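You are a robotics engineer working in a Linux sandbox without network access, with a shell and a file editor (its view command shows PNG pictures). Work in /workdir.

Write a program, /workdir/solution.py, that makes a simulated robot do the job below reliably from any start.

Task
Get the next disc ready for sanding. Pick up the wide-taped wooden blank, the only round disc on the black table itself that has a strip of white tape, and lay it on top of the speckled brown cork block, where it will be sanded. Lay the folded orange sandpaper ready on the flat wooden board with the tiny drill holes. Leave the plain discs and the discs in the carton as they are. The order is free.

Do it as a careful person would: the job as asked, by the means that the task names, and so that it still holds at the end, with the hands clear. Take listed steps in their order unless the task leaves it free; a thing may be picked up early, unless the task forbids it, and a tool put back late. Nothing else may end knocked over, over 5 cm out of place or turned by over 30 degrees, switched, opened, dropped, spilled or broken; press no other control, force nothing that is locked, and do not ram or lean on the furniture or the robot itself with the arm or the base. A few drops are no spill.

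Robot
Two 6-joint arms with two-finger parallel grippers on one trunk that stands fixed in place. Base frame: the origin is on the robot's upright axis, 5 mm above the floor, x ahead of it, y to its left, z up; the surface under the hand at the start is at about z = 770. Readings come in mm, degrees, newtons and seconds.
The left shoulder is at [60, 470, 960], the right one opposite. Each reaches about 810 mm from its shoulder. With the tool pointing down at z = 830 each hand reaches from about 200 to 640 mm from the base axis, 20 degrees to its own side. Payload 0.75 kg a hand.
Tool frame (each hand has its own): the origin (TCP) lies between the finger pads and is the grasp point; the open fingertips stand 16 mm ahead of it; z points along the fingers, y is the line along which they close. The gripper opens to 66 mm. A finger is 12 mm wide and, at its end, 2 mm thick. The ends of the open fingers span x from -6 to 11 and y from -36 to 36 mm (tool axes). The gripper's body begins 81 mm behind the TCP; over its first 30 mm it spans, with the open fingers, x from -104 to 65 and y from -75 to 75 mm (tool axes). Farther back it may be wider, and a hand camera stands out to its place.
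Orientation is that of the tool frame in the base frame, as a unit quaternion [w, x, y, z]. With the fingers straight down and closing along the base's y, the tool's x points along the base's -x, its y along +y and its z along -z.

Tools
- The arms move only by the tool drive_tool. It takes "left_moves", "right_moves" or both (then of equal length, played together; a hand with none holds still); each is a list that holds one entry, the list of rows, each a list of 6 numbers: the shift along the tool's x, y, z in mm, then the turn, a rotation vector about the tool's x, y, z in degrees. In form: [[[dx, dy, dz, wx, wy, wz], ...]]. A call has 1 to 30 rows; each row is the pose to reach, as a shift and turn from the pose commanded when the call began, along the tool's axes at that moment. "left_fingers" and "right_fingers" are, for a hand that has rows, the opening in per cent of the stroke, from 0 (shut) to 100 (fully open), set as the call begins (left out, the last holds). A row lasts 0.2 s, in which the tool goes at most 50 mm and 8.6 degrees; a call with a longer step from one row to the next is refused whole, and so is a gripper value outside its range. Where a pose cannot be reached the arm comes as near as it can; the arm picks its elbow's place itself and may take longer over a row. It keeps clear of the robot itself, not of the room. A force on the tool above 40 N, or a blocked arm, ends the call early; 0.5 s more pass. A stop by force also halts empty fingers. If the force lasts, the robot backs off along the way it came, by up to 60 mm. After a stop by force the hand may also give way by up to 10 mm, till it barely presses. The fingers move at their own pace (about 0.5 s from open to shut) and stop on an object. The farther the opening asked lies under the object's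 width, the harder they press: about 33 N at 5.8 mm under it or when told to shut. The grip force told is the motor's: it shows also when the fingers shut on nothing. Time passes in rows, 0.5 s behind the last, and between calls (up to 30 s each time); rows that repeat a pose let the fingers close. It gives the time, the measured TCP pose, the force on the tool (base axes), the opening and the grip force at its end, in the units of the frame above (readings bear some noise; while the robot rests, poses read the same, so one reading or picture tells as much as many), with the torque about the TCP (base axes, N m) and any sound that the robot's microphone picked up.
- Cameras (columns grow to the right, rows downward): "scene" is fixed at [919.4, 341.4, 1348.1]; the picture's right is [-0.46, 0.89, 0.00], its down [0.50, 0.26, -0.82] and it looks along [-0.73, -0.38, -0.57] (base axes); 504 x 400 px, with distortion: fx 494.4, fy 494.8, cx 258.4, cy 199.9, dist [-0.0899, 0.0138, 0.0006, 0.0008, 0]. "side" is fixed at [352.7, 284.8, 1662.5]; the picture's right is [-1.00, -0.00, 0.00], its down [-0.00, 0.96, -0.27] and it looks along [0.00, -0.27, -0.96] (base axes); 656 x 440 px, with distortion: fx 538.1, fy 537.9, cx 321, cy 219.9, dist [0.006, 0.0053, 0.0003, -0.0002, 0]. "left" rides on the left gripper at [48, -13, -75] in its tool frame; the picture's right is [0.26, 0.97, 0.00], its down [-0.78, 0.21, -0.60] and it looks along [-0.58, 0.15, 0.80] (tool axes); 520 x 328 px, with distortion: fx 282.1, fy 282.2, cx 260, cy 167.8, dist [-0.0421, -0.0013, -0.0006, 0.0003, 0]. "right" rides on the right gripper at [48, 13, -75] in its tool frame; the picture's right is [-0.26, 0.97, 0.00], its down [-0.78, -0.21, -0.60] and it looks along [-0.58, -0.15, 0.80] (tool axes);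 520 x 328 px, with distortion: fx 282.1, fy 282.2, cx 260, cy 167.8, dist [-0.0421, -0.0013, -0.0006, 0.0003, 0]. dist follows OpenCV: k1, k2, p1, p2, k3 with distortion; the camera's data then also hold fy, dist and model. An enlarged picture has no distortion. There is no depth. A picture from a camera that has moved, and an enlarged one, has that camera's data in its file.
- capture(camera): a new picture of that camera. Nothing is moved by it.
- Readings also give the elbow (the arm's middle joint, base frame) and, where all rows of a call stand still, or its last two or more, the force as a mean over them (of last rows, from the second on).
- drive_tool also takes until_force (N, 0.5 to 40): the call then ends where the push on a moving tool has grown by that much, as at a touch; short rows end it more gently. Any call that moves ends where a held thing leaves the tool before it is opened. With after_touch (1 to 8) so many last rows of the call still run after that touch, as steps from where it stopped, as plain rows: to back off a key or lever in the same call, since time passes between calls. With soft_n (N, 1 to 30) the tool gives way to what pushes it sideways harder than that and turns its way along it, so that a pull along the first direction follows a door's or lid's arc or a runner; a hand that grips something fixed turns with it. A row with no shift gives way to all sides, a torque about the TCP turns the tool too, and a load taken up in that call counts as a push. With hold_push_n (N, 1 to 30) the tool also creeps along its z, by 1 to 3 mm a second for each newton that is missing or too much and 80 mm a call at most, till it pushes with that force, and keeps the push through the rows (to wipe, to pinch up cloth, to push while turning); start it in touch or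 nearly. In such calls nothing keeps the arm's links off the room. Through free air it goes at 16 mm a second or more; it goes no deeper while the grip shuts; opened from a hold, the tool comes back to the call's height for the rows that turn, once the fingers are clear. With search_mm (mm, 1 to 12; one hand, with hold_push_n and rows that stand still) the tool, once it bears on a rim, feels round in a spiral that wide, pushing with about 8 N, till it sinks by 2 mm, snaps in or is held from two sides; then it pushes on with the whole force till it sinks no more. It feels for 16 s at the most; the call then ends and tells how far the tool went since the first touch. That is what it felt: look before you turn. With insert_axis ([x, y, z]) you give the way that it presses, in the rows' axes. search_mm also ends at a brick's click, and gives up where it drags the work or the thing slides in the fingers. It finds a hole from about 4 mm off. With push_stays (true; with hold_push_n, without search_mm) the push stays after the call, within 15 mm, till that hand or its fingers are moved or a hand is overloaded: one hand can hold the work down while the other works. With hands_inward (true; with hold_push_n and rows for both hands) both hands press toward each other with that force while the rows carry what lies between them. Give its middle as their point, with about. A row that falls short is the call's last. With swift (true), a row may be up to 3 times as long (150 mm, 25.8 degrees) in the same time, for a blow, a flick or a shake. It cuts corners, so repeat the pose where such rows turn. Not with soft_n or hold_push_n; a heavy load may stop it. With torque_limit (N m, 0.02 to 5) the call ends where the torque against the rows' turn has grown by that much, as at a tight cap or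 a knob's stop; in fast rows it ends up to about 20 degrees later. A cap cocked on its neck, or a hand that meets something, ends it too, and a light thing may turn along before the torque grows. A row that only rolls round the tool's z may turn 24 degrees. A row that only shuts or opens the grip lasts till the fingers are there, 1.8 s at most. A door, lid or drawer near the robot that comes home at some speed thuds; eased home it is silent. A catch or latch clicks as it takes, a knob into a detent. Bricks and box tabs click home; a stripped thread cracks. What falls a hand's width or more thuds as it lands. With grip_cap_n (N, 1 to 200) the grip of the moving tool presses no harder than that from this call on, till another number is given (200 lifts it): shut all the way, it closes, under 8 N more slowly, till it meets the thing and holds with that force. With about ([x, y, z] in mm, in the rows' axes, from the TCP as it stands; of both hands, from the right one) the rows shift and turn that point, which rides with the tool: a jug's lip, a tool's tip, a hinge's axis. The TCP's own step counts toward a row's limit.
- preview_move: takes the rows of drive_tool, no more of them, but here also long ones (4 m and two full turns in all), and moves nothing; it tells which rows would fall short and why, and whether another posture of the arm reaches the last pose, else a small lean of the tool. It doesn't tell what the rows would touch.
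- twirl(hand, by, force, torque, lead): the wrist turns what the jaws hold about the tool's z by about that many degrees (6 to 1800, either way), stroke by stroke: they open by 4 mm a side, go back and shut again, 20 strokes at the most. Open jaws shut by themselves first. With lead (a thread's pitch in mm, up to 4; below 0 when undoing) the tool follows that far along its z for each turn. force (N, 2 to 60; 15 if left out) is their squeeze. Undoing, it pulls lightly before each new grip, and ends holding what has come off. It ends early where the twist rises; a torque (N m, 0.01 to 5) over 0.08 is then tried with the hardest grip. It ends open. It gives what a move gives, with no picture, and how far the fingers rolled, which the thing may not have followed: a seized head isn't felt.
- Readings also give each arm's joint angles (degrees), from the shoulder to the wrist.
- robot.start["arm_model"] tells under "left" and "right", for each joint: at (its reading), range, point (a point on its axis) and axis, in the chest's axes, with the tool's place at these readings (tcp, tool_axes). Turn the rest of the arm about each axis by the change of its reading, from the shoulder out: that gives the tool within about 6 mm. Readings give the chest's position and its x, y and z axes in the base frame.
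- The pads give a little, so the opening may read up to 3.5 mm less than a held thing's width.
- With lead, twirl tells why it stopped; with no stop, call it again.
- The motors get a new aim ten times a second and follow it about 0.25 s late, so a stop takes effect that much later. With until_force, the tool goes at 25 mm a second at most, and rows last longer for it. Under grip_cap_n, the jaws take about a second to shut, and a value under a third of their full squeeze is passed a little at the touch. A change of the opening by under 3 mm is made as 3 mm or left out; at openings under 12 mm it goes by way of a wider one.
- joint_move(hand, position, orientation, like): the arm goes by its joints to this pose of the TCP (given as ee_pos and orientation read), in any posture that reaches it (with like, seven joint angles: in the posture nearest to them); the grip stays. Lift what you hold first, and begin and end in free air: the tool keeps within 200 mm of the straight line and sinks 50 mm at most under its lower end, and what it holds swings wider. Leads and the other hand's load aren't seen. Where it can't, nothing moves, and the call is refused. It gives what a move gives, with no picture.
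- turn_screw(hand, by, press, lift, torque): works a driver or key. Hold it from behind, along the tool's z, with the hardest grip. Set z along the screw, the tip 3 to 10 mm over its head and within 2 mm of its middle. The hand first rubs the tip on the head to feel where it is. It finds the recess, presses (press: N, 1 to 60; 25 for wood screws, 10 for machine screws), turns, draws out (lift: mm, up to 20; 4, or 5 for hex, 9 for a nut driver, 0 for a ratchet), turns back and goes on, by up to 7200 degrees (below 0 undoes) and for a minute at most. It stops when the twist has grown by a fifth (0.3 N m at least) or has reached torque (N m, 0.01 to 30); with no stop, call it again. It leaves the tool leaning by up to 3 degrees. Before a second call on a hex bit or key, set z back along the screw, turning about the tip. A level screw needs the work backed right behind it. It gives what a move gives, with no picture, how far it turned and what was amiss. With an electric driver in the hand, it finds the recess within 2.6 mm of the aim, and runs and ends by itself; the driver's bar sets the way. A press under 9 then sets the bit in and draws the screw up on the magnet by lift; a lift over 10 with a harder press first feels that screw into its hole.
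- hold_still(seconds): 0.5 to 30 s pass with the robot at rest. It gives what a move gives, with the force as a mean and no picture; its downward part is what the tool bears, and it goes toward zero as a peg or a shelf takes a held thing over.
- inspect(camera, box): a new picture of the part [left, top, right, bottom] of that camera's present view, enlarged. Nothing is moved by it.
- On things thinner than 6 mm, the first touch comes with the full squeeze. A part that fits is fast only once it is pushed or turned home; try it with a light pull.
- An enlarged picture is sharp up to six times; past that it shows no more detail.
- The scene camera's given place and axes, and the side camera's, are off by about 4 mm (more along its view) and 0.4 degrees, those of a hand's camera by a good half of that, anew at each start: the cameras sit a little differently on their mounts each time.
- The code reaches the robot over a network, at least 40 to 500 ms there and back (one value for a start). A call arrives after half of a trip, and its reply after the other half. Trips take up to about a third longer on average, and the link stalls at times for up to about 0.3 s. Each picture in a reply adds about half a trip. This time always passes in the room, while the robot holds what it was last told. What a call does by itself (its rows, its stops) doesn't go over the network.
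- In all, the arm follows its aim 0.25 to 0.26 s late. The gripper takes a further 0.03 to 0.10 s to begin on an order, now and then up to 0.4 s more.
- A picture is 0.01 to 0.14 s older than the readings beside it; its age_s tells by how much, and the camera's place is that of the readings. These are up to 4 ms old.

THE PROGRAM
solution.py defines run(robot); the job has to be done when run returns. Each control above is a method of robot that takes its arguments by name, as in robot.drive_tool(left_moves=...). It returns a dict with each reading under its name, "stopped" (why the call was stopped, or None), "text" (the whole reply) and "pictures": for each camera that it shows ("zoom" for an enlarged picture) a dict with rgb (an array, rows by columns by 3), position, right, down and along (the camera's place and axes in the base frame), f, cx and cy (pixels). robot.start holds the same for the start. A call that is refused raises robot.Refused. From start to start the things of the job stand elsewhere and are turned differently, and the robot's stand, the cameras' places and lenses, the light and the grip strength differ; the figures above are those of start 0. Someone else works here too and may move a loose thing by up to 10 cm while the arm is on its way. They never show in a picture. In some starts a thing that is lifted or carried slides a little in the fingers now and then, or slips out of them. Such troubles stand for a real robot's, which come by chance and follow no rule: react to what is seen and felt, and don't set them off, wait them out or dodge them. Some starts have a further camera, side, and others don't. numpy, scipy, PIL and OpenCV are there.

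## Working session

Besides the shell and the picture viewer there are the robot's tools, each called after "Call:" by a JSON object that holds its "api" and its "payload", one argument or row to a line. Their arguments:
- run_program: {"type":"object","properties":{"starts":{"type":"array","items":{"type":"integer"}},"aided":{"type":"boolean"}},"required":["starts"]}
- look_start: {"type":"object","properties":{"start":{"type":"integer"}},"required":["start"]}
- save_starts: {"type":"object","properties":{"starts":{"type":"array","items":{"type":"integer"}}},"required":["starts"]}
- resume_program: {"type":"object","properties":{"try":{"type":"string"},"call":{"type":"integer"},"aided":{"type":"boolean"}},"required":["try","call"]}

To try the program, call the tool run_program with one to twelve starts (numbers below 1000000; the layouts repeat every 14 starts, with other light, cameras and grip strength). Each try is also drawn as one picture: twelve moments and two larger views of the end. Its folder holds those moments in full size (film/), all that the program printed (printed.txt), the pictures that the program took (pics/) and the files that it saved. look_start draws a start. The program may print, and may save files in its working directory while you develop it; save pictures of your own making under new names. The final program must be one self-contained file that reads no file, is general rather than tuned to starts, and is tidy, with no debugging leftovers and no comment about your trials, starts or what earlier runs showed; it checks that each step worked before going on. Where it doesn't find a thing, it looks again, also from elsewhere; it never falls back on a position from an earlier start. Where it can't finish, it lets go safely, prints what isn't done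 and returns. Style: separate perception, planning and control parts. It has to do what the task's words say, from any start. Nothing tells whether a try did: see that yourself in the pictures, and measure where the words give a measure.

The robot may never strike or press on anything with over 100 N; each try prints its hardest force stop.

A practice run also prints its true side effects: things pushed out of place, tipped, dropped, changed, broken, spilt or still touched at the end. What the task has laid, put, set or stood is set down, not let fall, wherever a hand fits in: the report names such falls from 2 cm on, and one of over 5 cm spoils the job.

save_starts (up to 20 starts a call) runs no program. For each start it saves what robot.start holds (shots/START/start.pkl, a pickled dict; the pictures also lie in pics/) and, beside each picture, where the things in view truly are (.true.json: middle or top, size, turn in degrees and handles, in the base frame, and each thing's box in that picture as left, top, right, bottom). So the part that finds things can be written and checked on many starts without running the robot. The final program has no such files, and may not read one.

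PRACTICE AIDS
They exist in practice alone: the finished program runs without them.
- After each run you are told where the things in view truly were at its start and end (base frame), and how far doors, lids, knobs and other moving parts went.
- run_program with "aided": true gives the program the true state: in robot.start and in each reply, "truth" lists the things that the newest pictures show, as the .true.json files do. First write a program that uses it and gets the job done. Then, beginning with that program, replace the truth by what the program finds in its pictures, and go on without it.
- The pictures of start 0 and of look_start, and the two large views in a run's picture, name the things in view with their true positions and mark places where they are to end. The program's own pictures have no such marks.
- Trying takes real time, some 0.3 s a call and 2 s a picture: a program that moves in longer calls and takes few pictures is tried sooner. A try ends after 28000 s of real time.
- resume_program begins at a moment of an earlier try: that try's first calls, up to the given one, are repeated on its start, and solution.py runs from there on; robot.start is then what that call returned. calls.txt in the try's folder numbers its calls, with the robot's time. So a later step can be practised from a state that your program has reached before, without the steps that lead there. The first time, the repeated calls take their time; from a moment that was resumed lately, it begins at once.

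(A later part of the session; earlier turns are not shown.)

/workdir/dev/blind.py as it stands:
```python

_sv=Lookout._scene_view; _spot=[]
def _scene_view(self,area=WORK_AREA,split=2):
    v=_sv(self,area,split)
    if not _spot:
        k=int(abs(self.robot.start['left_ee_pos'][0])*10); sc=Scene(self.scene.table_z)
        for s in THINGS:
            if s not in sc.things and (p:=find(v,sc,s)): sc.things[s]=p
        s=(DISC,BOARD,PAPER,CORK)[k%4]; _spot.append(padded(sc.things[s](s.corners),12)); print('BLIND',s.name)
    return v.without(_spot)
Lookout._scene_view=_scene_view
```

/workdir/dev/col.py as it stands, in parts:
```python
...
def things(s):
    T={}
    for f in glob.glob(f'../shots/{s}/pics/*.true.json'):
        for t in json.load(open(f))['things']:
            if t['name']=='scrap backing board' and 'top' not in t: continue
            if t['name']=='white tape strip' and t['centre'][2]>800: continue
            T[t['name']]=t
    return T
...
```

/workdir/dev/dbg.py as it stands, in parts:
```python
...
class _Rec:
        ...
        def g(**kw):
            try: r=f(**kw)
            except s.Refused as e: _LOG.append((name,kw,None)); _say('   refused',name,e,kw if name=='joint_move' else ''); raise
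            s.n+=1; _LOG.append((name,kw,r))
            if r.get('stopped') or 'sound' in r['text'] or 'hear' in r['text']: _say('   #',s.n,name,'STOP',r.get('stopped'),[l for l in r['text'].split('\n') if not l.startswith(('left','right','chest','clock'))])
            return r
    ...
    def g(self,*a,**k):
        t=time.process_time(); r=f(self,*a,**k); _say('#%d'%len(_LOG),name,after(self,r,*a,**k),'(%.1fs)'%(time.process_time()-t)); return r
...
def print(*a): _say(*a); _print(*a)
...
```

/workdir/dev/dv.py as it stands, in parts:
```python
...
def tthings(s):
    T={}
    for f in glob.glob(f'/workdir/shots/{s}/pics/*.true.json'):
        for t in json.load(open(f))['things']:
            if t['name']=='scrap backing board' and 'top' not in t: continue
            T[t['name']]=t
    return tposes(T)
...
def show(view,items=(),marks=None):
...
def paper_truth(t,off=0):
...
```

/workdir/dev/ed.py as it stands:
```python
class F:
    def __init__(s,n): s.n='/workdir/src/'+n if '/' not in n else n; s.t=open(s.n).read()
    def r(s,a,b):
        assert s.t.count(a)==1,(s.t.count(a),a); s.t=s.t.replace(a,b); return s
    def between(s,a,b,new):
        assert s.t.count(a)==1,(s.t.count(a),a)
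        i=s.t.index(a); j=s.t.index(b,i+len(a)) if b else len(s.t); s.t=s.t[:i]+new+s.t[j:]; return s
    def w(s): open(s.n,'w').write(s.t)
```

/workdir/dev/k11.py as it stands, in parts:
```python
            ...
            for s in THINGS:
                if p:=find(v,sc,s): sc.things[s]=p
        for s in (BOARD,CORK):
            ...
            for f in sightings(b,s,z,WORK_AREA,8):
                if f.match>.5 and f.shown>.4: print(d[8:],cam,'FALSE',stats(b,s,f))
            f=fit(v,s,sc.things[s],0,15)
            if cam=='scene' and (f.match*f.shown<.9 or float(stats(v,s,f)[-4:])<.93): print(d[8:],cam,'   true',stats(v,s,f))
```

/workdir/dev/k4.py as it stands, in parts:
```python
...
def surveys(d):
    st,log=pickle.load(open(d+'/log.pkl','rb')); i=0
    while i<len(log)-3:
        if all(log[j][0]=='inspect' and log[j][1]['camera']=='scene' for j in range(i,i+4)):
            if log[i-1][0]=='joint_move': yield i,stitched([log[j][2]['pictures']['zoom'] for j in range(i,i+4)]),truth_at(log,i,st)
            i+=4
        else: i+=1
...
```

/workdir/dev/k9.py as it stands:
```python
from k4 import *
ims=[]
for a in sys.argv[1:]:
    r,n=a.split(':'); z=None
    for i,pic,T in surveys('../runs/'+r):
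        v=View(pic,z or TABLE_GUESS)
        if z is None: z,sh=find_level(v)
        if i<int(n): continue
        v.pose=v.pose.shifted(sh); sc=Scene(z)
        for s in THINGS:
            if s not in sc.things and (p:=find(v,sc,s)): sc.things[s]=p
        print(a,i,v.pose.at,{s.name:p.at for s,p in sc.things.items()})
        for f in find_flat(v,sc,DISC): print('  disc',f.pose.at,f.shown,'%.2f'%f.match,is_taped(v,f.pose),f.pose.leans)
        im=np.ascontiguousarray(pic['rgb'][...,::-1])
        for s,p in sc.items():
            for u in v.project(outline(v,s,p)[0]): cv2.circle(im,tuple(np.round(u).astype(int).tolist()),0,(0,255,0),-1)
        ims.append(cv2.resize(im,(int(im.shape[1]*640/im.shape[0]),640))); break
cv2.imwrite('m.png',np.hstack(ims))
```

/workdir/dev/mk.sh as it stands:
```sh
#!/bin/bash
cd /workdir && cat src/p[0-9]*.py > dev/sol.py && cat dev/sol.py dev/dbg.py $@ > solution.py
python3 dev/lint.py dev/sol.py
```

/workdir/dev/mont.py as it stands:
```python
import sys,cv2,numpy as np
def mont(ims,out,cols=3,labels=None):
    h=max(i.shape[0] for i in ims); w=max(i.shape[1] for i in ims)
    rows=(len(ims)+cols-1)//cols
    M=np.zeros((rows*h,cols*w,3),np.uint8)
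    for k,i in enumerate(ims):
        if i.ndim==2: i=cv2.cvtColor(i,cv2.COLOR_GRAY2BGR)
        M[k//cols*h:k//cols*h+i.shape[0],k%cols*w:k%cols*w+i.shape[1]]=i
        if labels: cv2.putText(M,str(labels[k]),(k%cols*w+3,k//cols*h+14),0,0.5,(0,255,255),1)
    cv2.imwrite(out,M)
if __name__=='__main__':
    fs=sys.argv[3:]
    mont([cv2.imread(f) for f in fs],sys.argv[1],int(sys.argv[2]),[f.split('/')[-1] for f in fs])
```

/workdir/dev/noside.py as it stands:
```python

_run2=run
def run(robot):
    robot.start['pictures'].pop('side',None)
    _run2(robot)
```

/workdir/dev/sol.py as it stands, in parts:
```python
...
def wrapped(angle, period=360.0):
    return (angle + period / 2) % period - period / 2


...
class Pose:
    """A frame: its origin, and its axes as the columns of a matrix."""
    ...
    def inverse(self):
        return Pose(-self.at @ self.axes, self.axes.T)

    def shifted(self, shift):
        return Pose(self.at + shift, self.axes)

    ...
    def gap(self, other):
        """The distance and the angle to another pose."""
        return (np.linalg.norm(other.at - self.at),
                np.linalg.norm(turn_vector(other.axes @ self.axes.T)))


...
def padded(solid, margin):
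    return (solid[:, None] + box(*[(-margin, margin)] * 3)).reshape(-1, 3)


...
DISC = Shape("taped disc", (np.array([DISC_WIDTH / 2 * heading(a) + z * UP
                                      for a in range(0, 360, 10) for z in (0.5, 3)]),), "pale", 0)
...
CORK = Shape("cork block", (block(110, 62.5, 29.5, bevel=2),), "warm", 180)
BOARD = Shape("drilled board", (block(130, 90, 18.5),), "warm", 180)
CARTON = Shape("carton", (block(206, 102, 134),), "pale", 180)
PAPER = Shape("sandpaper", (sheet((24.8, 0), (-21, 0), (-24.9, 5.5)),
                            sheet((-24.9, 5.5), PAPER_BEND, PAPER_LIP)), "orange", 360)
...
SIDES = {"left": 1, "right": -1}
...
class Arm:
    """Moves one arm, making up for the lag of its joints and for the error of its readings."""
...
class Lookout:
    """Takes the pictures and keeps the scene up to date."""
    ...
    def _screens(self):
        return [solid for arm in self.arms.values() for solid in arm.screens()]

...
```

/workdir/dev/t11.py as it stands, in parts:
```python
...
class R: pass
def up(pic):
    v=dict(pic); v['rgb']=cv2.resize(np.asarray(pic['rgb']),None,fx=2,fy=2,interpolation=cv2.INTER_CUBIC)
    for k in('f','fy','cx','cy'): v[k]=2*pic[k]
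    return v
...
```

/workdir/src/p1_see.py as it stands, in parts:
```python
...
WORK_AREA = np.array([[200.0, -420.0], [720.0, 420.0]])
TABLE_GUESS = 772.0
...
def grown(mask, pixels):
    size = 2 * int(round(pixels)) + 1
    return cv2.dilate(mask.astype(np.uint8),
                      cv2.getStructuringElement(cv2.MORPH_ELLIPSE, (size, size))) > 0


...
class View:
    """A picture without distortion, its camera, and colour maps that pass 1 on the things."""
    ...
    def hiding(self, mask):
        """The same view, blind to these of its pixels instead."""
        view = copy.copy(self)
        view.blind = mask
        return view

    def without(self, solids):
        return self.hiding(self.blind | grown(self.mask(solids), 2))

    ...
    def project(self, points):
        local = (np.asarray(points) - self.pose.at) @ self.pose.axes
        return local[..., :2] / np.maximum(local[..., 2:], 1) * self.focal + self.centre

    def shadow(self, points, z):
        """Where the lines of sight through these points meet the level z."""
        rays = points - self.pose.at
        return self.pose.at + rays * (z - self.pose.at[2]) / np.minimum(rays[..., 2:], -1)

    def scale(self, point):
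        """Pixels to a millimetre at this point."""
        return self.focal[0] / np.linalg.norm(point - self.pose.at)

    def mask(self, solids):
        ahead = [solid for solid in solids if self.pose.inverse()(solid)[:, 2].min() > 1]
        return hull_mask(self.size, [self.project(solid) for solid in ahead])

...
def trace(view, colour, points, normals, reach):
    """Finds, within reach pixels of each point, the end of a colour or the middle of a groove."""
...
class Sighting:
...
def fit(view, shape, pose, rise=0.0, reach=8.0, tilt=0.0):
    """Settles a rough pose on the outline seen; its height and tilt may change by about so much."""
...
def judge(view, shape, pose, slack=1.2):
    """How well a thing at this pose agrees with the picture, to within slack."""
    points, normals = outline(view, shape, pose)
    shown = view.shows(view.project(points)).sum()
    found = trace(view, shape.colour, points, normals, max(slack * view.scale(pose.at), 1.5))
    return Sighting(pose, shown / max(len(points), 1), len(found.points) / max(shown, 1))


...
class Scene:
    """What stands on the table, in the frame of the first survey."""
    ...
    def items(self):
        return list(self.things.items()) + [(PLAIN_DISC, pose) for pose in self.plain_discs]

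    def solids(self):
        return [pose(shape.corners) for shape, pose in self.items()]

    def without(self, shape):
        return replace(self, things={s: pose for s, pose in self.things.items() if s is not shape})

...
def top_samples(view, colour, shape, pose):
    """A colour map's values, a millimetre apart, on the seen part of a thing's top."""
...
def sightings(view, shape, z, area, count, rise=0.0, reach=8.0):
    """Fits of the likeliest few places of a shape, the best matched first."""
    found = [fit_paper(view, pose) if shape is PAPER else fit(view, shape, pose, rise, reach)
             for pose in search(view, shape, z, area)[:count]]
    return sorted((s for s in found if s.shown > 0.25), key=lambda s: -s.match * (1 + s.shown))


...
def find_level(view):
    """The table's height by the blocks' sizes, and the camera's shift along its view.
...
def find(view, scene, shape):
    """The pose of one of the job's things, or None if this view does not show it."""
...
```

```bash
cd /workdir/dev; (python3 k4.py '01[123]*' > o1.txt &  python3 k4.py '01[456]*' >o2.txt; wait; cat o1.txt o2.txt | cut -c1-110)
```

```text
.........................................................014_start16 24 paper [2.8 2.7 2.2 2.2] n [19.7  3.  5
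014_start16 55 paper [3.  2.8 2.2 2.3] n [19.6  3.  53.4] 5.6s
014_start16 78 paper [3.1 2.7 2.1 1.9] n [19.6  3.  53.4] 5.8s
.014_start18 24 paper [6.4 5.4 5.1 0.9] n [11.7 12.4 54.4] 4.8s
014_start18 91 paper [6.2 5.8 4.5 1. ] n [11.7 12.4 54.4] 4.3s
.014_start19 24 paper [2.1 3.  1.5 2.5] n [18.3 -1.4 54. ] 4.4s
014_start19 45 paper [2.1 2.9 1.5 2.4] n [18.  -1.4 54.1] 4.4s
014_start19 70 paper [4.1 4.9 2.4 3.2] n [19.7 -1.6 53.5] 4.6s
.014_start21 24 paper [1.9 2.3 2.1 2.5] n [17.6  5.4 53.9] 6.9s
014_start21 46 disc [-2.  -0.6 -1.4] n [ 17.2 -32.1  43.8] paper [2.  2.4 2.1 2.5] n [17.7  5.4 53.9] 7.2s
.014_start24 24 paper [6.9 8.5 5.6 7.1] n [19.7  1.7 53.5] 4.3s
014_start24 44 disc [-0.7  0.2 -1.1] n [ 23.6 -25.   45.5] paper [7.3 8.7 5.6 7. ] n [19.8  1.3 53.4] 4.5s
014_start24 272 disc [-1.3 -0.8 -0.3] n [ 24.9 -23.7  45.5] paper [6.4 7.9 5.1 6.5] n [19.7  1.5 53.5] 5.3s
.015_start16 24 paper [2.4 2.2 2.5 2.2] n [19.4  3.2 53.5] 6.6s
....015_start18 24 paper [5.4 2.7 5.3 2.1] n [17.7 14.5 52.2] 4.7s
.015_start18 70 taped disc 3.2s
..015_start19 24 paper [2.3 2.7 2.1 2.5] n [19.1 -2.1 53.7] 5.0s
....015_start21 24 paper [1.8 2.4 2.1 2.7] n [17.4  5.3 54. ] 5.2s
..........................
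```

```bash
cd /workdir/dev; cat > t12.py <<'E'
from dv import *
exec(open('t11.py').read().split('for d in')[0])
ims=[]
for n in sys.argv[2:]:
    r=R(); r.start=pickle.load(open(f'../shots/{n}/start.pkl','rb')); T=tthings(n); arms={s:Arm(r,s) for s in SIDES}
    L=Lookout(r,arms); v=View(up(r.start['pictures'][sys.argv[1]]),TABLE_GUESS,L._screens())
    z,sh=find_level(v); v.pose=v.pose.shifted(sh)
    b=v.hiding(v.blind | grown(ndimage.binary_erosion(v.maps["orange"] > 1.1,iterations=2), 5))
    o=[];it=[]
    for s in (BOARD,CORK,PAPER):
        f=fit(v,s,Pose(v.shadow(T[s].at,z),T[s].axes),0,15); g=fit(v,s,f.pose,25); h=judge(b,s,f.pose); it.append((s,f.pose))
        m,sn=top_samples(v,'orange',s,f.pose)
        o.append('%s s%.2f m%.2f (hid s%.2f m%.2f) free dz %.0f m%.2f or %.2f;'%(s.name[:4],f.shown,f.match,h.shown,h.match,g.pose.at[2]-z,g.match,np.median(m[sn])))
    print(n,'%.0f'%z,*o)
    c=v.project((T[BOARD].at+T[CORK].at+T[PAPER].at)/3).astype(int); im=cv2.getRectSubPix(show(b,it),(500,330),(float(c[0]),float(c[1]))); ims.append(im)
ims+=[0*ims[0]]*(-len(ims)%3)
cv2.imwrite('m.png',np.vstack([np.hstack(ims[k:k+3]) for k in range(0,len(ims),3)]))
E
python3 t12.py scene 15 20 23 29 36 25042 35043 945054 14
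```

```text
15 772 dril s0.92 m0.78 (hid s0.92 m0.78) free dz 10 m0.97 or 0.72; cork s1.00 m0.75 (hid s1.00 m0.75) free dz -9 m0.90 or 0.67; sand s1.00 m0.59 (hid s0.04 m0.00) free dz 27 m0.93 or 2.07;
20 782 dril s1.00 m0.70 (hid s1.00 m0.70) free dz 10 m0.81 or 0.59; cork s1.00 m0.96 (hid s1.00 m0.96) free dz 3 m0.98 or 0.69; sand s1.00 m0.57 (hid s0.16 m0.00) free dz 22 m0.72 or 1.81;
23 776 dril s1.00 m0.71 (hid s1.00 m0.71) free dz 1 m0.77 or 0.61; cork s0.59 m0.93 (hid s0.59 m0.93) free dz 3 m0.93 or 0.75; sand s1.00 m0.52 (hid s0.33 m0.00) free dz -6 m0.54 or 1.66;
29 778 dril s1.00 m0.73 (hid s1.00 m0.73) free dz 8 m0.85 or 0.65; cork s1.00 m0.84 (hid s1.00 m0.84) free dz 7 m0.88 or 0.67; sand s1.00 m0.67 (hid s0.06 m0.11) free dz 23 m0.77 or 1.85;
36 779 dril s1.00 m0.77 (hid s1.00 m0.77) free dz 5 m0.84 or 0.53; cork s0.79 m0.89 (hid s0.79 m0.89) free dz -6 m0.90 or 0.64; sand s1.00 m0.62 (hid s0.24 m0.00) free dz -7 m0.62 or 1.70;
25042 772 dril s0.80 m0.64 (hid s0.80 m0.64) free dz 13 m0.76 or 0.53; cork s1.00 m0.58 (hid s1.00 m0.58) free dz 16 m0.75 or 0.60; sand s1.00 m0.45 (hid s0.14 m0.00) free dz 6 m0.42 or 1.51;
35043 778 dril s0.83 m0.69 (hid s0.83 m0.69) free dz 17 m0.94 or 0.58; cork s1.00 m0.78 (hid s1.00 m0.78) free dz -9 m0.75 or 0.79; sand s1.00 m0.74 (hid s0.08 m0.00) free dz 24 m0.79 or 1.84;
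945054 782 dril s1.00 m0.88 (hid s1.00 m0.88) free dz 10 m0.94 or 0.62; cork s1.00 m0.85 (hid s1.00 m0.85) free dz -1 m0.84 or 0.75; sand s1.00 m0.49 (hid s0.17 m0.00) free dz 4 m0.49 or 0.63;
14 774 dril s1.00 m0.94 (hid s1.00 m0.94) free dz 4 m0.93 or 0.57; cork s1.00 m0.98 (hid s1.00 m0.98) free dz -2 m0.99 or 0.69; sand s1.00 m0.43 (hid s0.27 m0.00) free dz 4 m0.44 or 0.80;
```

View /workdir/dev/m.png

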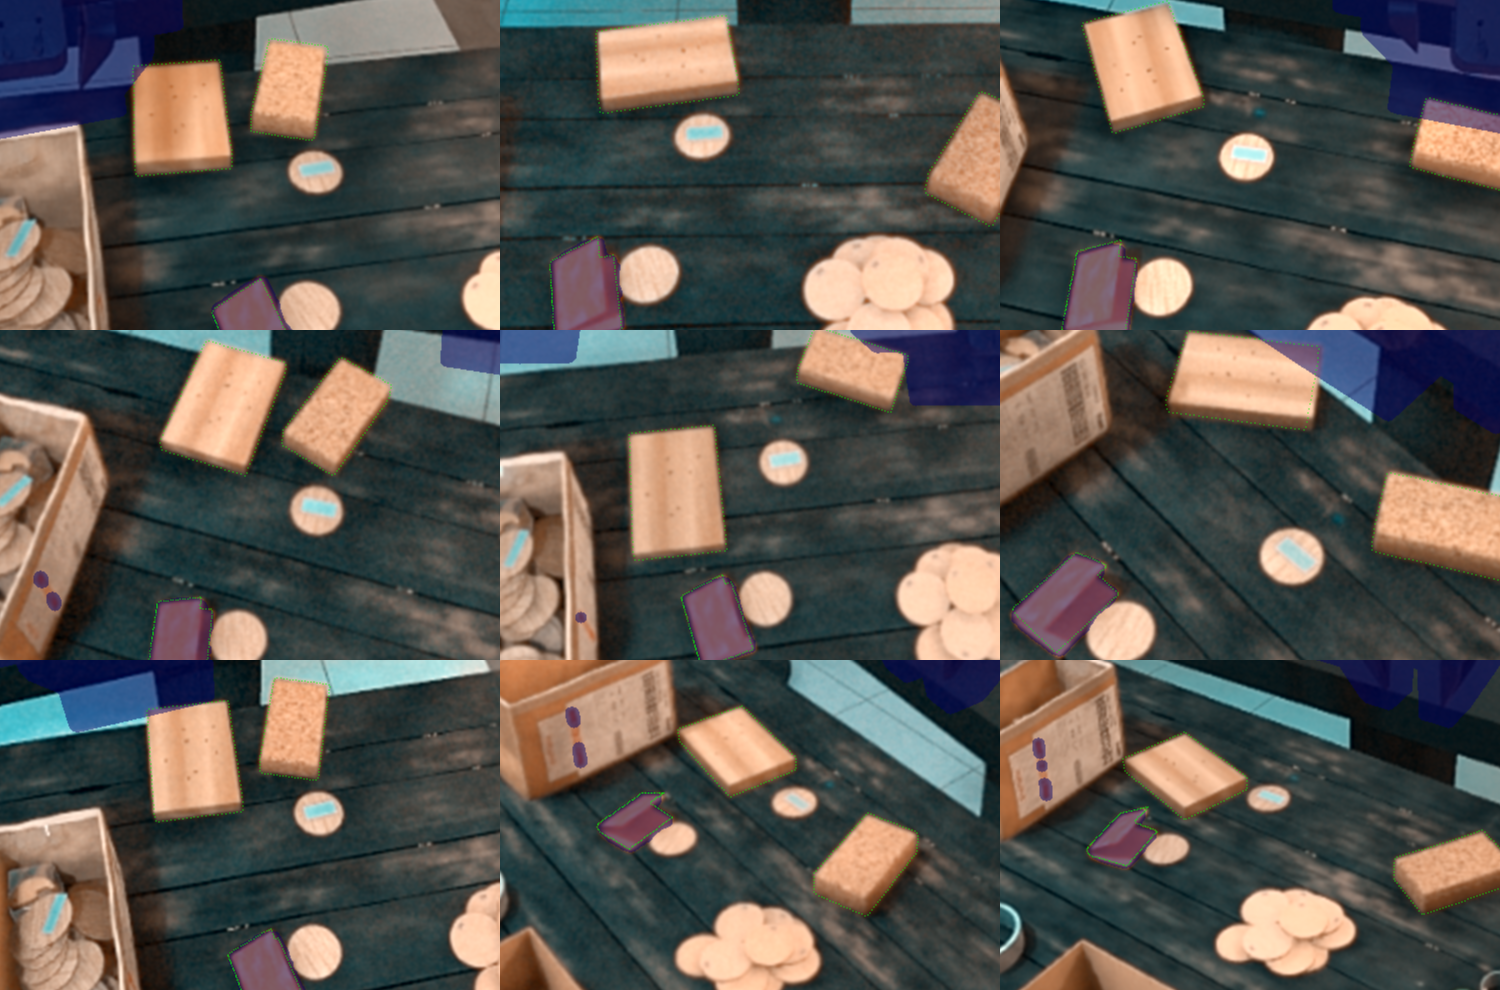

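```bash
cd /workdir && PYTHONPATH=dev python3 - <<'E'
from ed import F
f=F('p1_see.py')
f.r('''    match: float  # share of that which lies on an edge in the picture
''','''    match: float  # share of that which lies on an edge in the picture
    near: float  # share of it which lies at least near one
''')
f.r('''    found = trace(view, shape.colour, points, normals, max(slack * view.scale(pose.at), 1.5))
    return Sighting(pose, shown / max(len(points), 1), len(found.points) / max(shown, 1))''',
'''    pixels = max(slack * view.scale(pose.at), 1.5)
    found = [len(trace(view, shape.colour, points, normals, n * pixels).points) for n in (1, 2)]
    return Sighting(pose, shown / max(len(points), 1), *np.divide(found, max(shown, 1)))''')
f.r('''        likely = seen.shown > 0.5 and seen.match > 1.05 - 0.3 * seen.shown
        if seen.match * seen.shown > 0.88 or (''','''        likely = seen.shown > 0.5 and seen.near > 1.08 - 0.3 * seen.shown
        if seen.near * seen.shown > 0.9 or (''')
f.r("if seen.match > 0.45 and all(","if seen.near > 0.58 and all(")
f.w()
E
dev/mk.sh; cd dev;(python3 t11.py scene > o1.txt &  python3 t11.py side >o2.txt; wait; cat o1.txt; echo SIDE; cat o2.txt)
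sed -i "s/f.match>.5 and f.shown>.4/f.near>1.0-.3*f.shown and f.shown>.4/; s/f.shown,f.match/f.shown,f.near/; s/f.match\*f.shown/f.near*f.shown/; s/if p:=find(v,sc,s)/if s not in sc.things and (p:=find(v,sc,s))/" k11.py; (python3 k11.py '01[12]*' > o1.txt &  python3 k11.py '01[356]*' >o2.txt; wait; cat o1.txt o2.txt | sort -k3,4 | cut -c5-)
```

```text
1 WRONG cork block [ 15.  -17.5  10.2] 182 shown 1.00
2 no carton
3 no carton
5 no sandpaper (shown 1.00)
9 carton off [20.4  9.4] -1
14 no sandpaper (shown 1.00) carton off [17.2 17.2] -2
16 no carton
24 no sandpaper (shown 1.00)
28 no drilled board (shown 1.00) no sandpaper (shown 1.00) no carton
31 no sandpaper (shown 1.00)
32 no sandpaper (shown 1.00)
33 no sandpaper (shown 1.00)
34 no carton
35 no sandpaper (shown 1.00)
36 no cork block (shown 0.83)
39 no sandpaper (shown 1.00)
5040 no sandpaper (shown 1.00)
25042 no sandpaper (shown 1.00)
55045 no sandpaper (shown 1.00)
100056 no sandpaper (shown 1.00)
165046 no sandpaper (shown 1.00) no carton
275047 no sandpaper (shown 1.00)
400059 no sandpaper (shown 1.00)
495049 carton off [ 2.2 23. ] -1
725052 no sandpaper (shown 1.00)
945054 no sandpaper (shown 1.00)
SIDE
1 no sandpaper (shown 1.00) carton off [-242.4  388.6] -87
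3 carton off [34.1  3.5] -1
4 no taped disc (shown 1.00) no sandpaper (shown 1.00)
9 carton off [312.  602.6] 84
10 no sandpaper (shown 1.00)
13 carton off [264.7 368.4] 88
23 carton off [185.9 329.8] -4
25 carton off [253.9 366.6] 87
28 no drilled board (shown 0.61)
35 no sandpaper (shown 0.65)
15041 no drilled board (shown 0.85)
35043 carton off [55.3 46. ] -90
45044 no drilled board (shown 0.62)
100056 carton off [ 40.1 -58.7] 89
165046 carton off [-5.8 26. ] -2
200057 no sandpaper (shown 1.00)
725052 no sandpaper (shown 1.00)
start10 scene    true cork [311. 202.] s1.00 m1.00 sp1 fill 0.92
start26 scene    true dril [ 419. -114.] s1.00 m0.81 sp0 fill 0.98
start28 scene    true dril [ 412. -100.] s1.00 m0.81 sp0 fill 0.97
start37 scene    true dril [278. -92.] s1.00 m0.72 sp0 fill 0.98
start3 side FALSE cork [ 479. -260.] s1.00 m0.74 sp0 fill 0.63
start13 side FALSE cork [ 418. -243.] s1.00 m0.74 sp0 fill 0.55
start9 side FALSE cork [ 409. -216.] s1.00 m0.75 sp0 fill 0.48
start19 side FALSE cork [ 303. -107.] s1.00 m0.80 sp0 fill 0.75
start19 side FALSE cork [306. -85.] s1.00 m0.80 sp0 fill 0.75
start21 side FALSE dril [ 522. -273.] s0.87 m0.75 sp0 fill 0.71
start24 side FALSE dril [ 671. -172.] s1.00 m0.71 sp0 fill 0.78
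start24 side FALSE dril [ 671. -172.] s1.00 m0.72 sp0 fill 0.78
```

```bash
cd /workdir/dev; cat > t13.py <<'E'
from dv import *
exec(open('t11.py').read().split('for d in')[0])
def fill(v,s,p):
    body=v.mask(map(p,s.parts))&~v.blind; return np.mean(v.maps[s.colour][body]>1)
A={k:[] for k in ('pt','pf','ct','cf')}
for d in sorted(glob.glob('../shots/*'),key=lambda d:int(d.split('/')[-1])):
    r=R(); r.start=pickle.load(open(d+'/start.pkl','rb')); T=tthings(d[9:]); arms={s:Arm(r,s) for s in SIDES}
    L=Lookout(r,arms); v=View(up(r.start['pictures'][sys.argv[1]]),TABLE_GUESS,L._screens()); z=T[DISC].at[2]
    for f in sightings(v,PAPER,z,WORK_AREA,3):
        A['pt' if f.pose.gap(T[PAPER])[0]<35 else 'pf'].append((round(f.near,2),round(fill(v,PAPER,f.pose),2),round(f.shown,2),d[9:]))
    b=v.without([padded(T[s](s.corners),5) for s in (BOARD,CORK)])
    for f in sightings(b, CARTON, z, WORK_AREA + [[0, -60], [0, 60]], 8, reach=20):
        c=T[PAPER].inverse()@f.pose; ok=np.linalg.norm(c.at[:2]-(-63,-162))<30 and abs(wrapped(c.yaw+9,180))<8; j=judge(b,CARTON,f.pose,4)
        A['ct' if ok else 'cf'].append((round(j.match,2),round(j.near,2),round(fill(b,CARTON,f.pose),2),round(f.shown,2),int(np.linalg.norm(c.at[:2]-(-63,-162))),d[9:]))
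for k,l in A.items(): print(k,len(l),*[' '.join(map(str,x))+';' for x in sorted(set(l),reverse=k[1]=='f')[:12]])
E
(python3 t13.py scene > o1.txt &  python3 t13.py side >o2.txt; wait; cat o1.txt; echo SIDE; cat o2.txt)
```

```text
pt 60 0.41 0.89 1.0 5; 0.41 0.92 1.0 165046; 0.45 0.93 1.0 400059; 0.46 0.86 1.0 14; 0.46 0.9 1.0 39; 0.47 0.9 1.0 32; 0.49 0.86 1.0 275047; 0.5 0.88 1.0 945054; 0.5 0.89 1.0 13; 0.5 0.92 1.0 25042; 0.51 0.93 1.0 100056; 0.51 0.93 1.0 33;
pf 1 0.3 0.41 1.0 16;
ct 59 0.62 0.64 0.99 1.0 5 32; 0.62 0.72 0.99 1.0 11 945054; 0.66 0.66 1.0 0.97 8 5040; 0.66 0.73 0.99 0.82 3 22; 0.68 0.72 1.0 0.79 2 165046; 0.72 0.74 0.99 0.8 11 3; 0.73 0.97 0.99 0.67 3 505050; 0.75 1.0 0.97 1.0 6 29; 0.76 0.78 0.99 1.0 3 38; 0.78 0.77 1.0 0.74 4 0; 0.82 0.96 0.99 0.92 8 39; 0.83 0.97 0.99 0.71 1 400059;
cf 215 0.71 0.76 0.86 0.38 664 25; 0.69 0.79 0.92 0.48 668 8; 0.67 0.7 0.92 0.43 61 26; 0.66 0.71 0.94 0.7 34 36; 0.65 0.69 0.95 0.48 84 200057; 0.62 0.79 0.95 0.56 62 615051; 0.62 0.62 0.94 0.58 65 20; 0.6 0.78 0.93 0.65 48 35043; 0.6 0.63 0.94 0.6 74 505050; 0.58 0.59 0.9 0.64 70 35; 0.58 0.58 0.9 0.64 70 400059; 0.58 0.58 0.79 0.57 50 725052;
SIDE
pt 50 0.31 0.83 1.0 200057; 0.42 0.86 1.0 10; 0.44 0.85 1.0 725052; 0.48 0.94 0.63 35; 0.49 0.89 1.0 1; 0.51 0.91 1.0 945054; 0.51 0.92 1.0 36; 0.52 0.84 1.0 4; 0.53 0.88 1.0 5040; 0.54 0.89 1.0 34; 0.57 0.9 1.0 16; 0.58 0.9 0.77 505050;
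pf 0
ct 34 0.68 0.9 0.87 0.41 9 25042; 0.75 0.96 0.93 0.56 8 10; 0.76 0.95 0.99 1.0 5 20; 0.78 0.99 0.98 0.78 7 28; 0.79 1.0 0.99 0.85 1 6; 0.81 0.92 0.94 1.0 2 275047; 0.81 0.98 0.96 1.0 8 31; 0.86 0.96 0.98 0.97 2 45044; 0.87 0.89 0.99 0.54 3 14; 0.87 0.96 0.97 1.0 9 725052; 0.88 0.97 0.99 0.59 15 165046; 0.89 0.98 0.98 0.62 11 385048;
cf 238 0.8 0.97 0.92 0.3 77 100056; 0.78 0.84 0.93 0.45 651 14; 0.77 0.84 0.95 0.44 66 0; 0.76 0.78 0.93 0.63 294 39; 0.75 0.84 0.95 0.44 66 0; 0.75 0.76 0.96 0.51 305 26; 0.73 0.8 0.96 0.45 72 10; 0.73 0.8 0.83 0.6 44 11; 0.7 0.76 1.0 0.46 657 34; 0.7 0.74 0.94 0.5 38 22; 0.68 0.72 1.0 0.4 662 34; 0.68 0.68 0.99 0.37 671 14;
```

```bash
cd /workdir && PYTHONPATH=dev python3 - <<'E'
from ed import F
f=F('p1_see.py')
f.r("if seen.near > 0.58 and all(","if seen.near > (0.35 if shape is PAPER else 0.55) and all(")
f.r('''    return next((s.pose for s in found if judge(bare, CARTON, s.pose, slack=4).match > 0.6), None)''',
'''    found = (judge(bare, CARTON, seen.pose, slack=4) for seen in found)
    return next((s.pose for s in found if s.shown > 0.45 and s.near > 1.08 - s.shown / 2), None)''')
f.w()
E
dev/mk.sh dev/noside.py dev/blind.py; cd dev;(python3 t11.py scene > o1.txt &  python3 k4.py '01[12367]*' >o2.txt; wait; cat o1.txt; echo REAL; cat o2.txt); python3 k9.py 015_start18:70
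```

```text
1 WRONG cork block [ 15.  -17.5  10.2] 182 shown 1.00
2 no carton
3 no carton
7 no carton
9 carton off [20.4  9.4] -1
14 carton off [17.2 17.2] -2
16 no carton
28 no drilled board (shown 1.00) no carton
34 no carton
36 no cork block (shown 0.83)
37 no drilled board (shown 1.00) no carton
300058 no carton
495049 carton off [ 2.2 23. ] -1
REAL
.................................................................016_start34 2 carton 4.0s
016_start34 26 carton 3.2s
016_start34 49 carton 3.0s
............017_start22 2 cork block cork block disc [ 6.5 -5.6  0.9] n [ 0. -0. 57.] 6.0s
.017_start23 30 paper [39.  43.4 25.4 27.4] n [22.2  2.1 52.5] 5.0s
017_start23 118 paper [32.  39.5 31.6 32.8] n [15.9 12.7 53.3] 4.8s
...015_start18:70 70 [ 809.6 -215.2 1427.5] {'drilled board': array([377.7,  -1.3, 773.2]), 'cork block': array([364.8, 172.7, 773.2]), 'carton': array([ 567.3, -152.8,  773.2]), 'sandpaper': array([377.7,   2.3, 791.7])}
  disc [553.3  66.  773.2] 1.0 1.00 False False
  disc [605.3 229.6 773.2] 1.0 0.59 False False
```

View /workdir/dev/m.png

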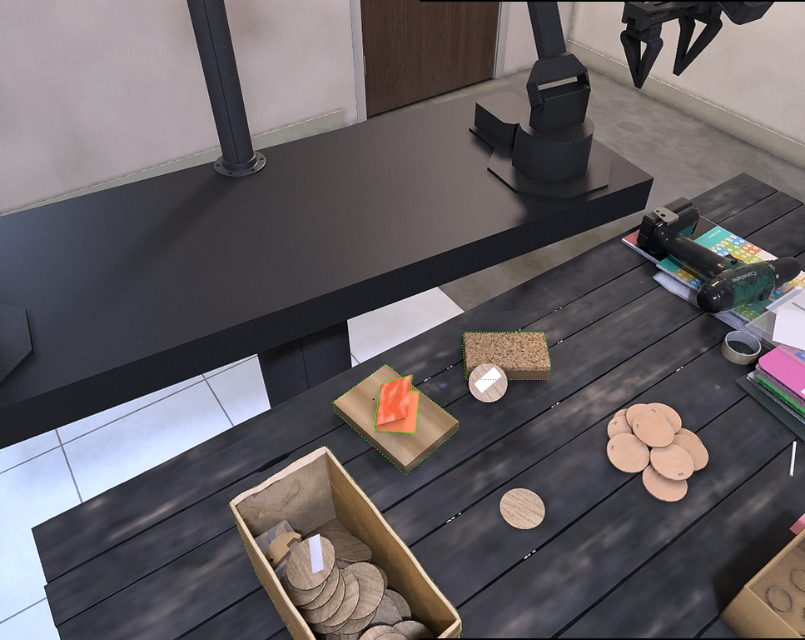

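```bash
cd /workdir/dev; cat > k12.py <<'E'
from k4 import *
ims=[]
for d in sorted(sum((glob.glob('../runs/'+a) for a in sys.argv[1:]),[])):
    i,pic,T=next(surveys(d)); v=View(pic,TABLE_GUESS); z,sh=find_level(v); v.pose=v.pose.shifted(sh); sc=Scene(z)
    for s in (BOARD,CORK):
        if p:=find(v,sc,s): sc.things[s]=p
    b=v.without(sc.solids()); tp=paper_truth(T['folded sandpaper']); o=[]; S=sightings(b, CARTON, z, WORK_AREA + [[0, -60], [0, 60]], 8, reach=20)
    for f in S[:3]:
        c=tp.inverse()@f.pose; j=judge(b,CARTON,f.pose,4); o.append('s%.2f m%.2f n%.2f off %.0f %.0f;'%(j.shown,j.match,j.near,np.linalg.norm(c.at[:2]-(-63,-162)),wrapped(c.yaw+9,180)))
    j=judge(b,CARTON,S[0].pose,4)
    if j.near<1.23-j.shown/2 or j.shown<.55:
        print(d[8:],*o); ims.append(cv2.getRectSubPix(show(b,[(CARTON,S[0].pose)]),(500,500),tuple(map(float,v.project(tp((-63,-162,60)))))))
ims+=[0*ims[0]]*(-len(ims)%3)
cv2.imwrite('m.png',np.vstack([np.hstack(ims[k:k+3]) for k in range(0,len(ims),3)]))
E
python3 k12.py '01[123567]*'; grep -h -m1 survey ../runs/016_start34/trace.txt
```

```text
012_start7 s0.49 m1.00 n1.00 off 7 -0; s0.43 m0.65 n0.67 off 79 -90; s0.82 m0.33 n0.38 off 589 -5;
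013_start165046 s0.89 m0.71 n0.72 off 5 -1; s0.99 m0.35 n0.36 off 67 -90; s0.95 m0.24 n0.27 off 71 54;
016_start32 s1.00 m0.65 n0.65 off 2 -1; s1.00 m0.36 n0.36 off 73 90; s1.00 m0.33 n0.41 off 28 -31;
016_start34 s0.40 m0.97 n0.97 off 14 -1; s0.79 m0.42 n0.43 off 388 81; s1.00 m0.34 n0.39 off 621 -6;
016_start37 s0.64 m0.78 n0.78 off 6 -1; s0.78 m0.33 n0.40 off 51 -61; s0.99 m0.26 n0.33 off 93 -60;
017_start22 s1.00 m0.67 n0.70 off 6 -4; s1.00 m0.63 n0.70 off 5 -4; s1.00 m0.41 n0.46 off 384 -79;
#6 survey z 776.2 shift [-1.9  5.5 -6.4] drill [353.1 -97.3 776.2] 104; cork  [453.6 205.9 776.2] 151; sandp [ 602.7 -123.8  776.2] 16; carto [ 588.1 -294.7  776.2] 7; taped [437.6 -51.2 776.2] -0; plain [580.5 -78.1 776.2] -0; clutter 1752 seams 6 (5.9s)
```

View /workdir/dev/m.png

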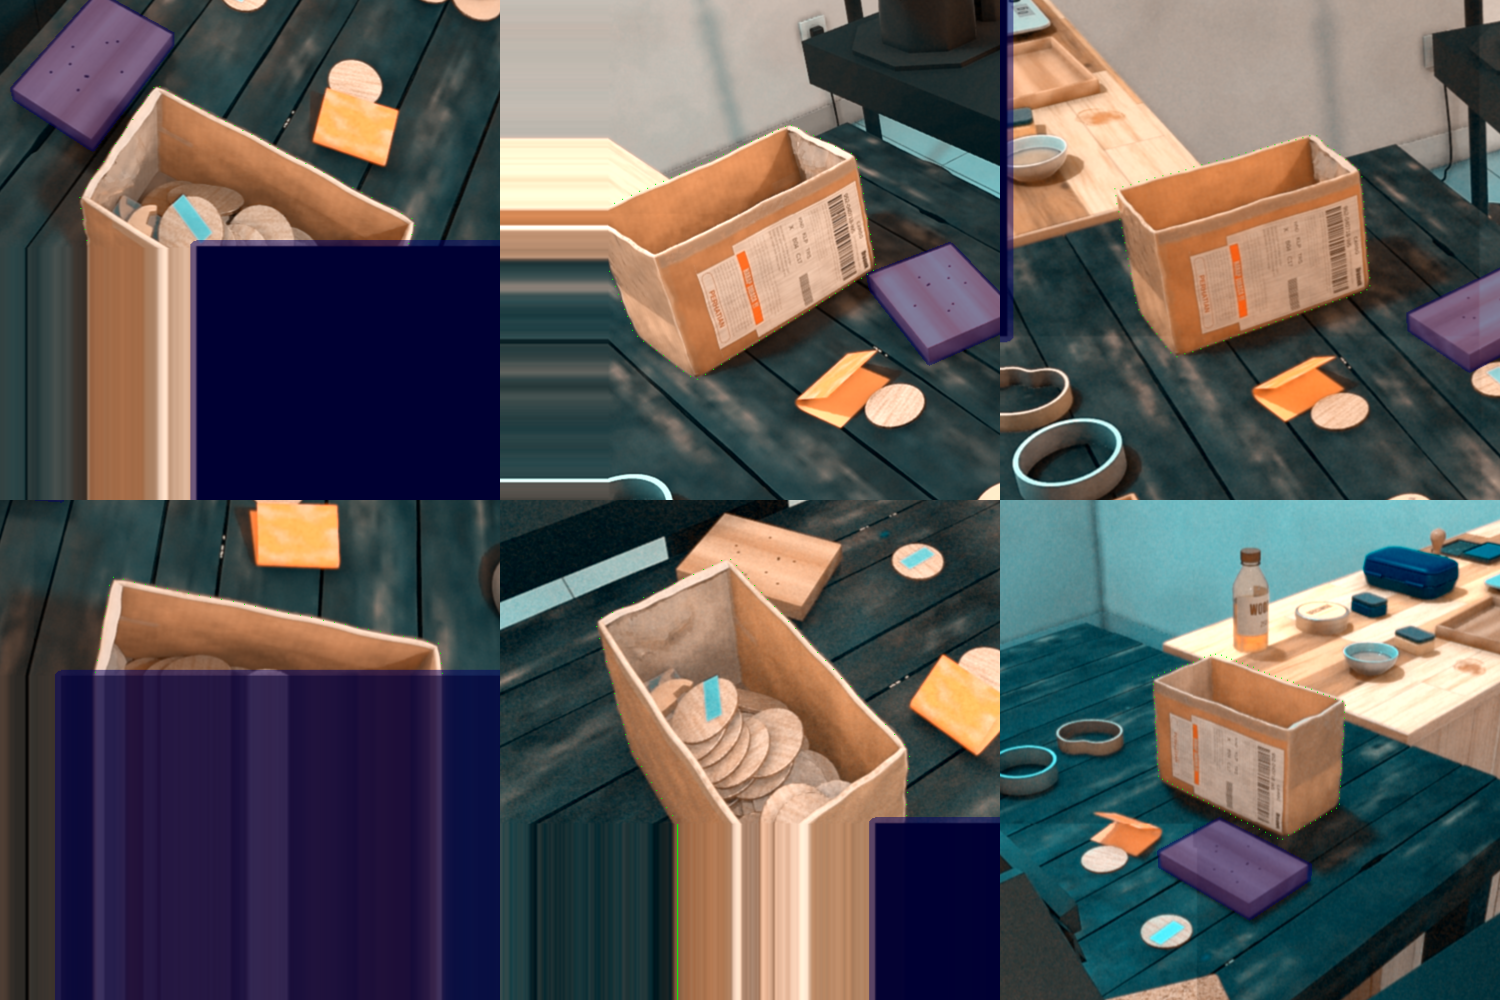

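```bash
cd /workdir && PYTHONPATH=dev python3 - <<'E'
from ed import F
f=F('p1_see.py')
f.r("s.shown > 0.45 and s.near > 1.08 - s.shown / 2","s.shown > 0.32 and s.near > 1 - s.shown / 2").w()
f=F('p0_head.py')
f.r("    parts: tuple\n","    parts: tuple = field(repr=False)\n").w()
E
dev/mk.sh dev/noside.py dev/blind.py; cd dev; python3 -c "import sol; print(sol.DISC)"
```

```text
Shape(name='taped disc', colour='pale', period=0)
```

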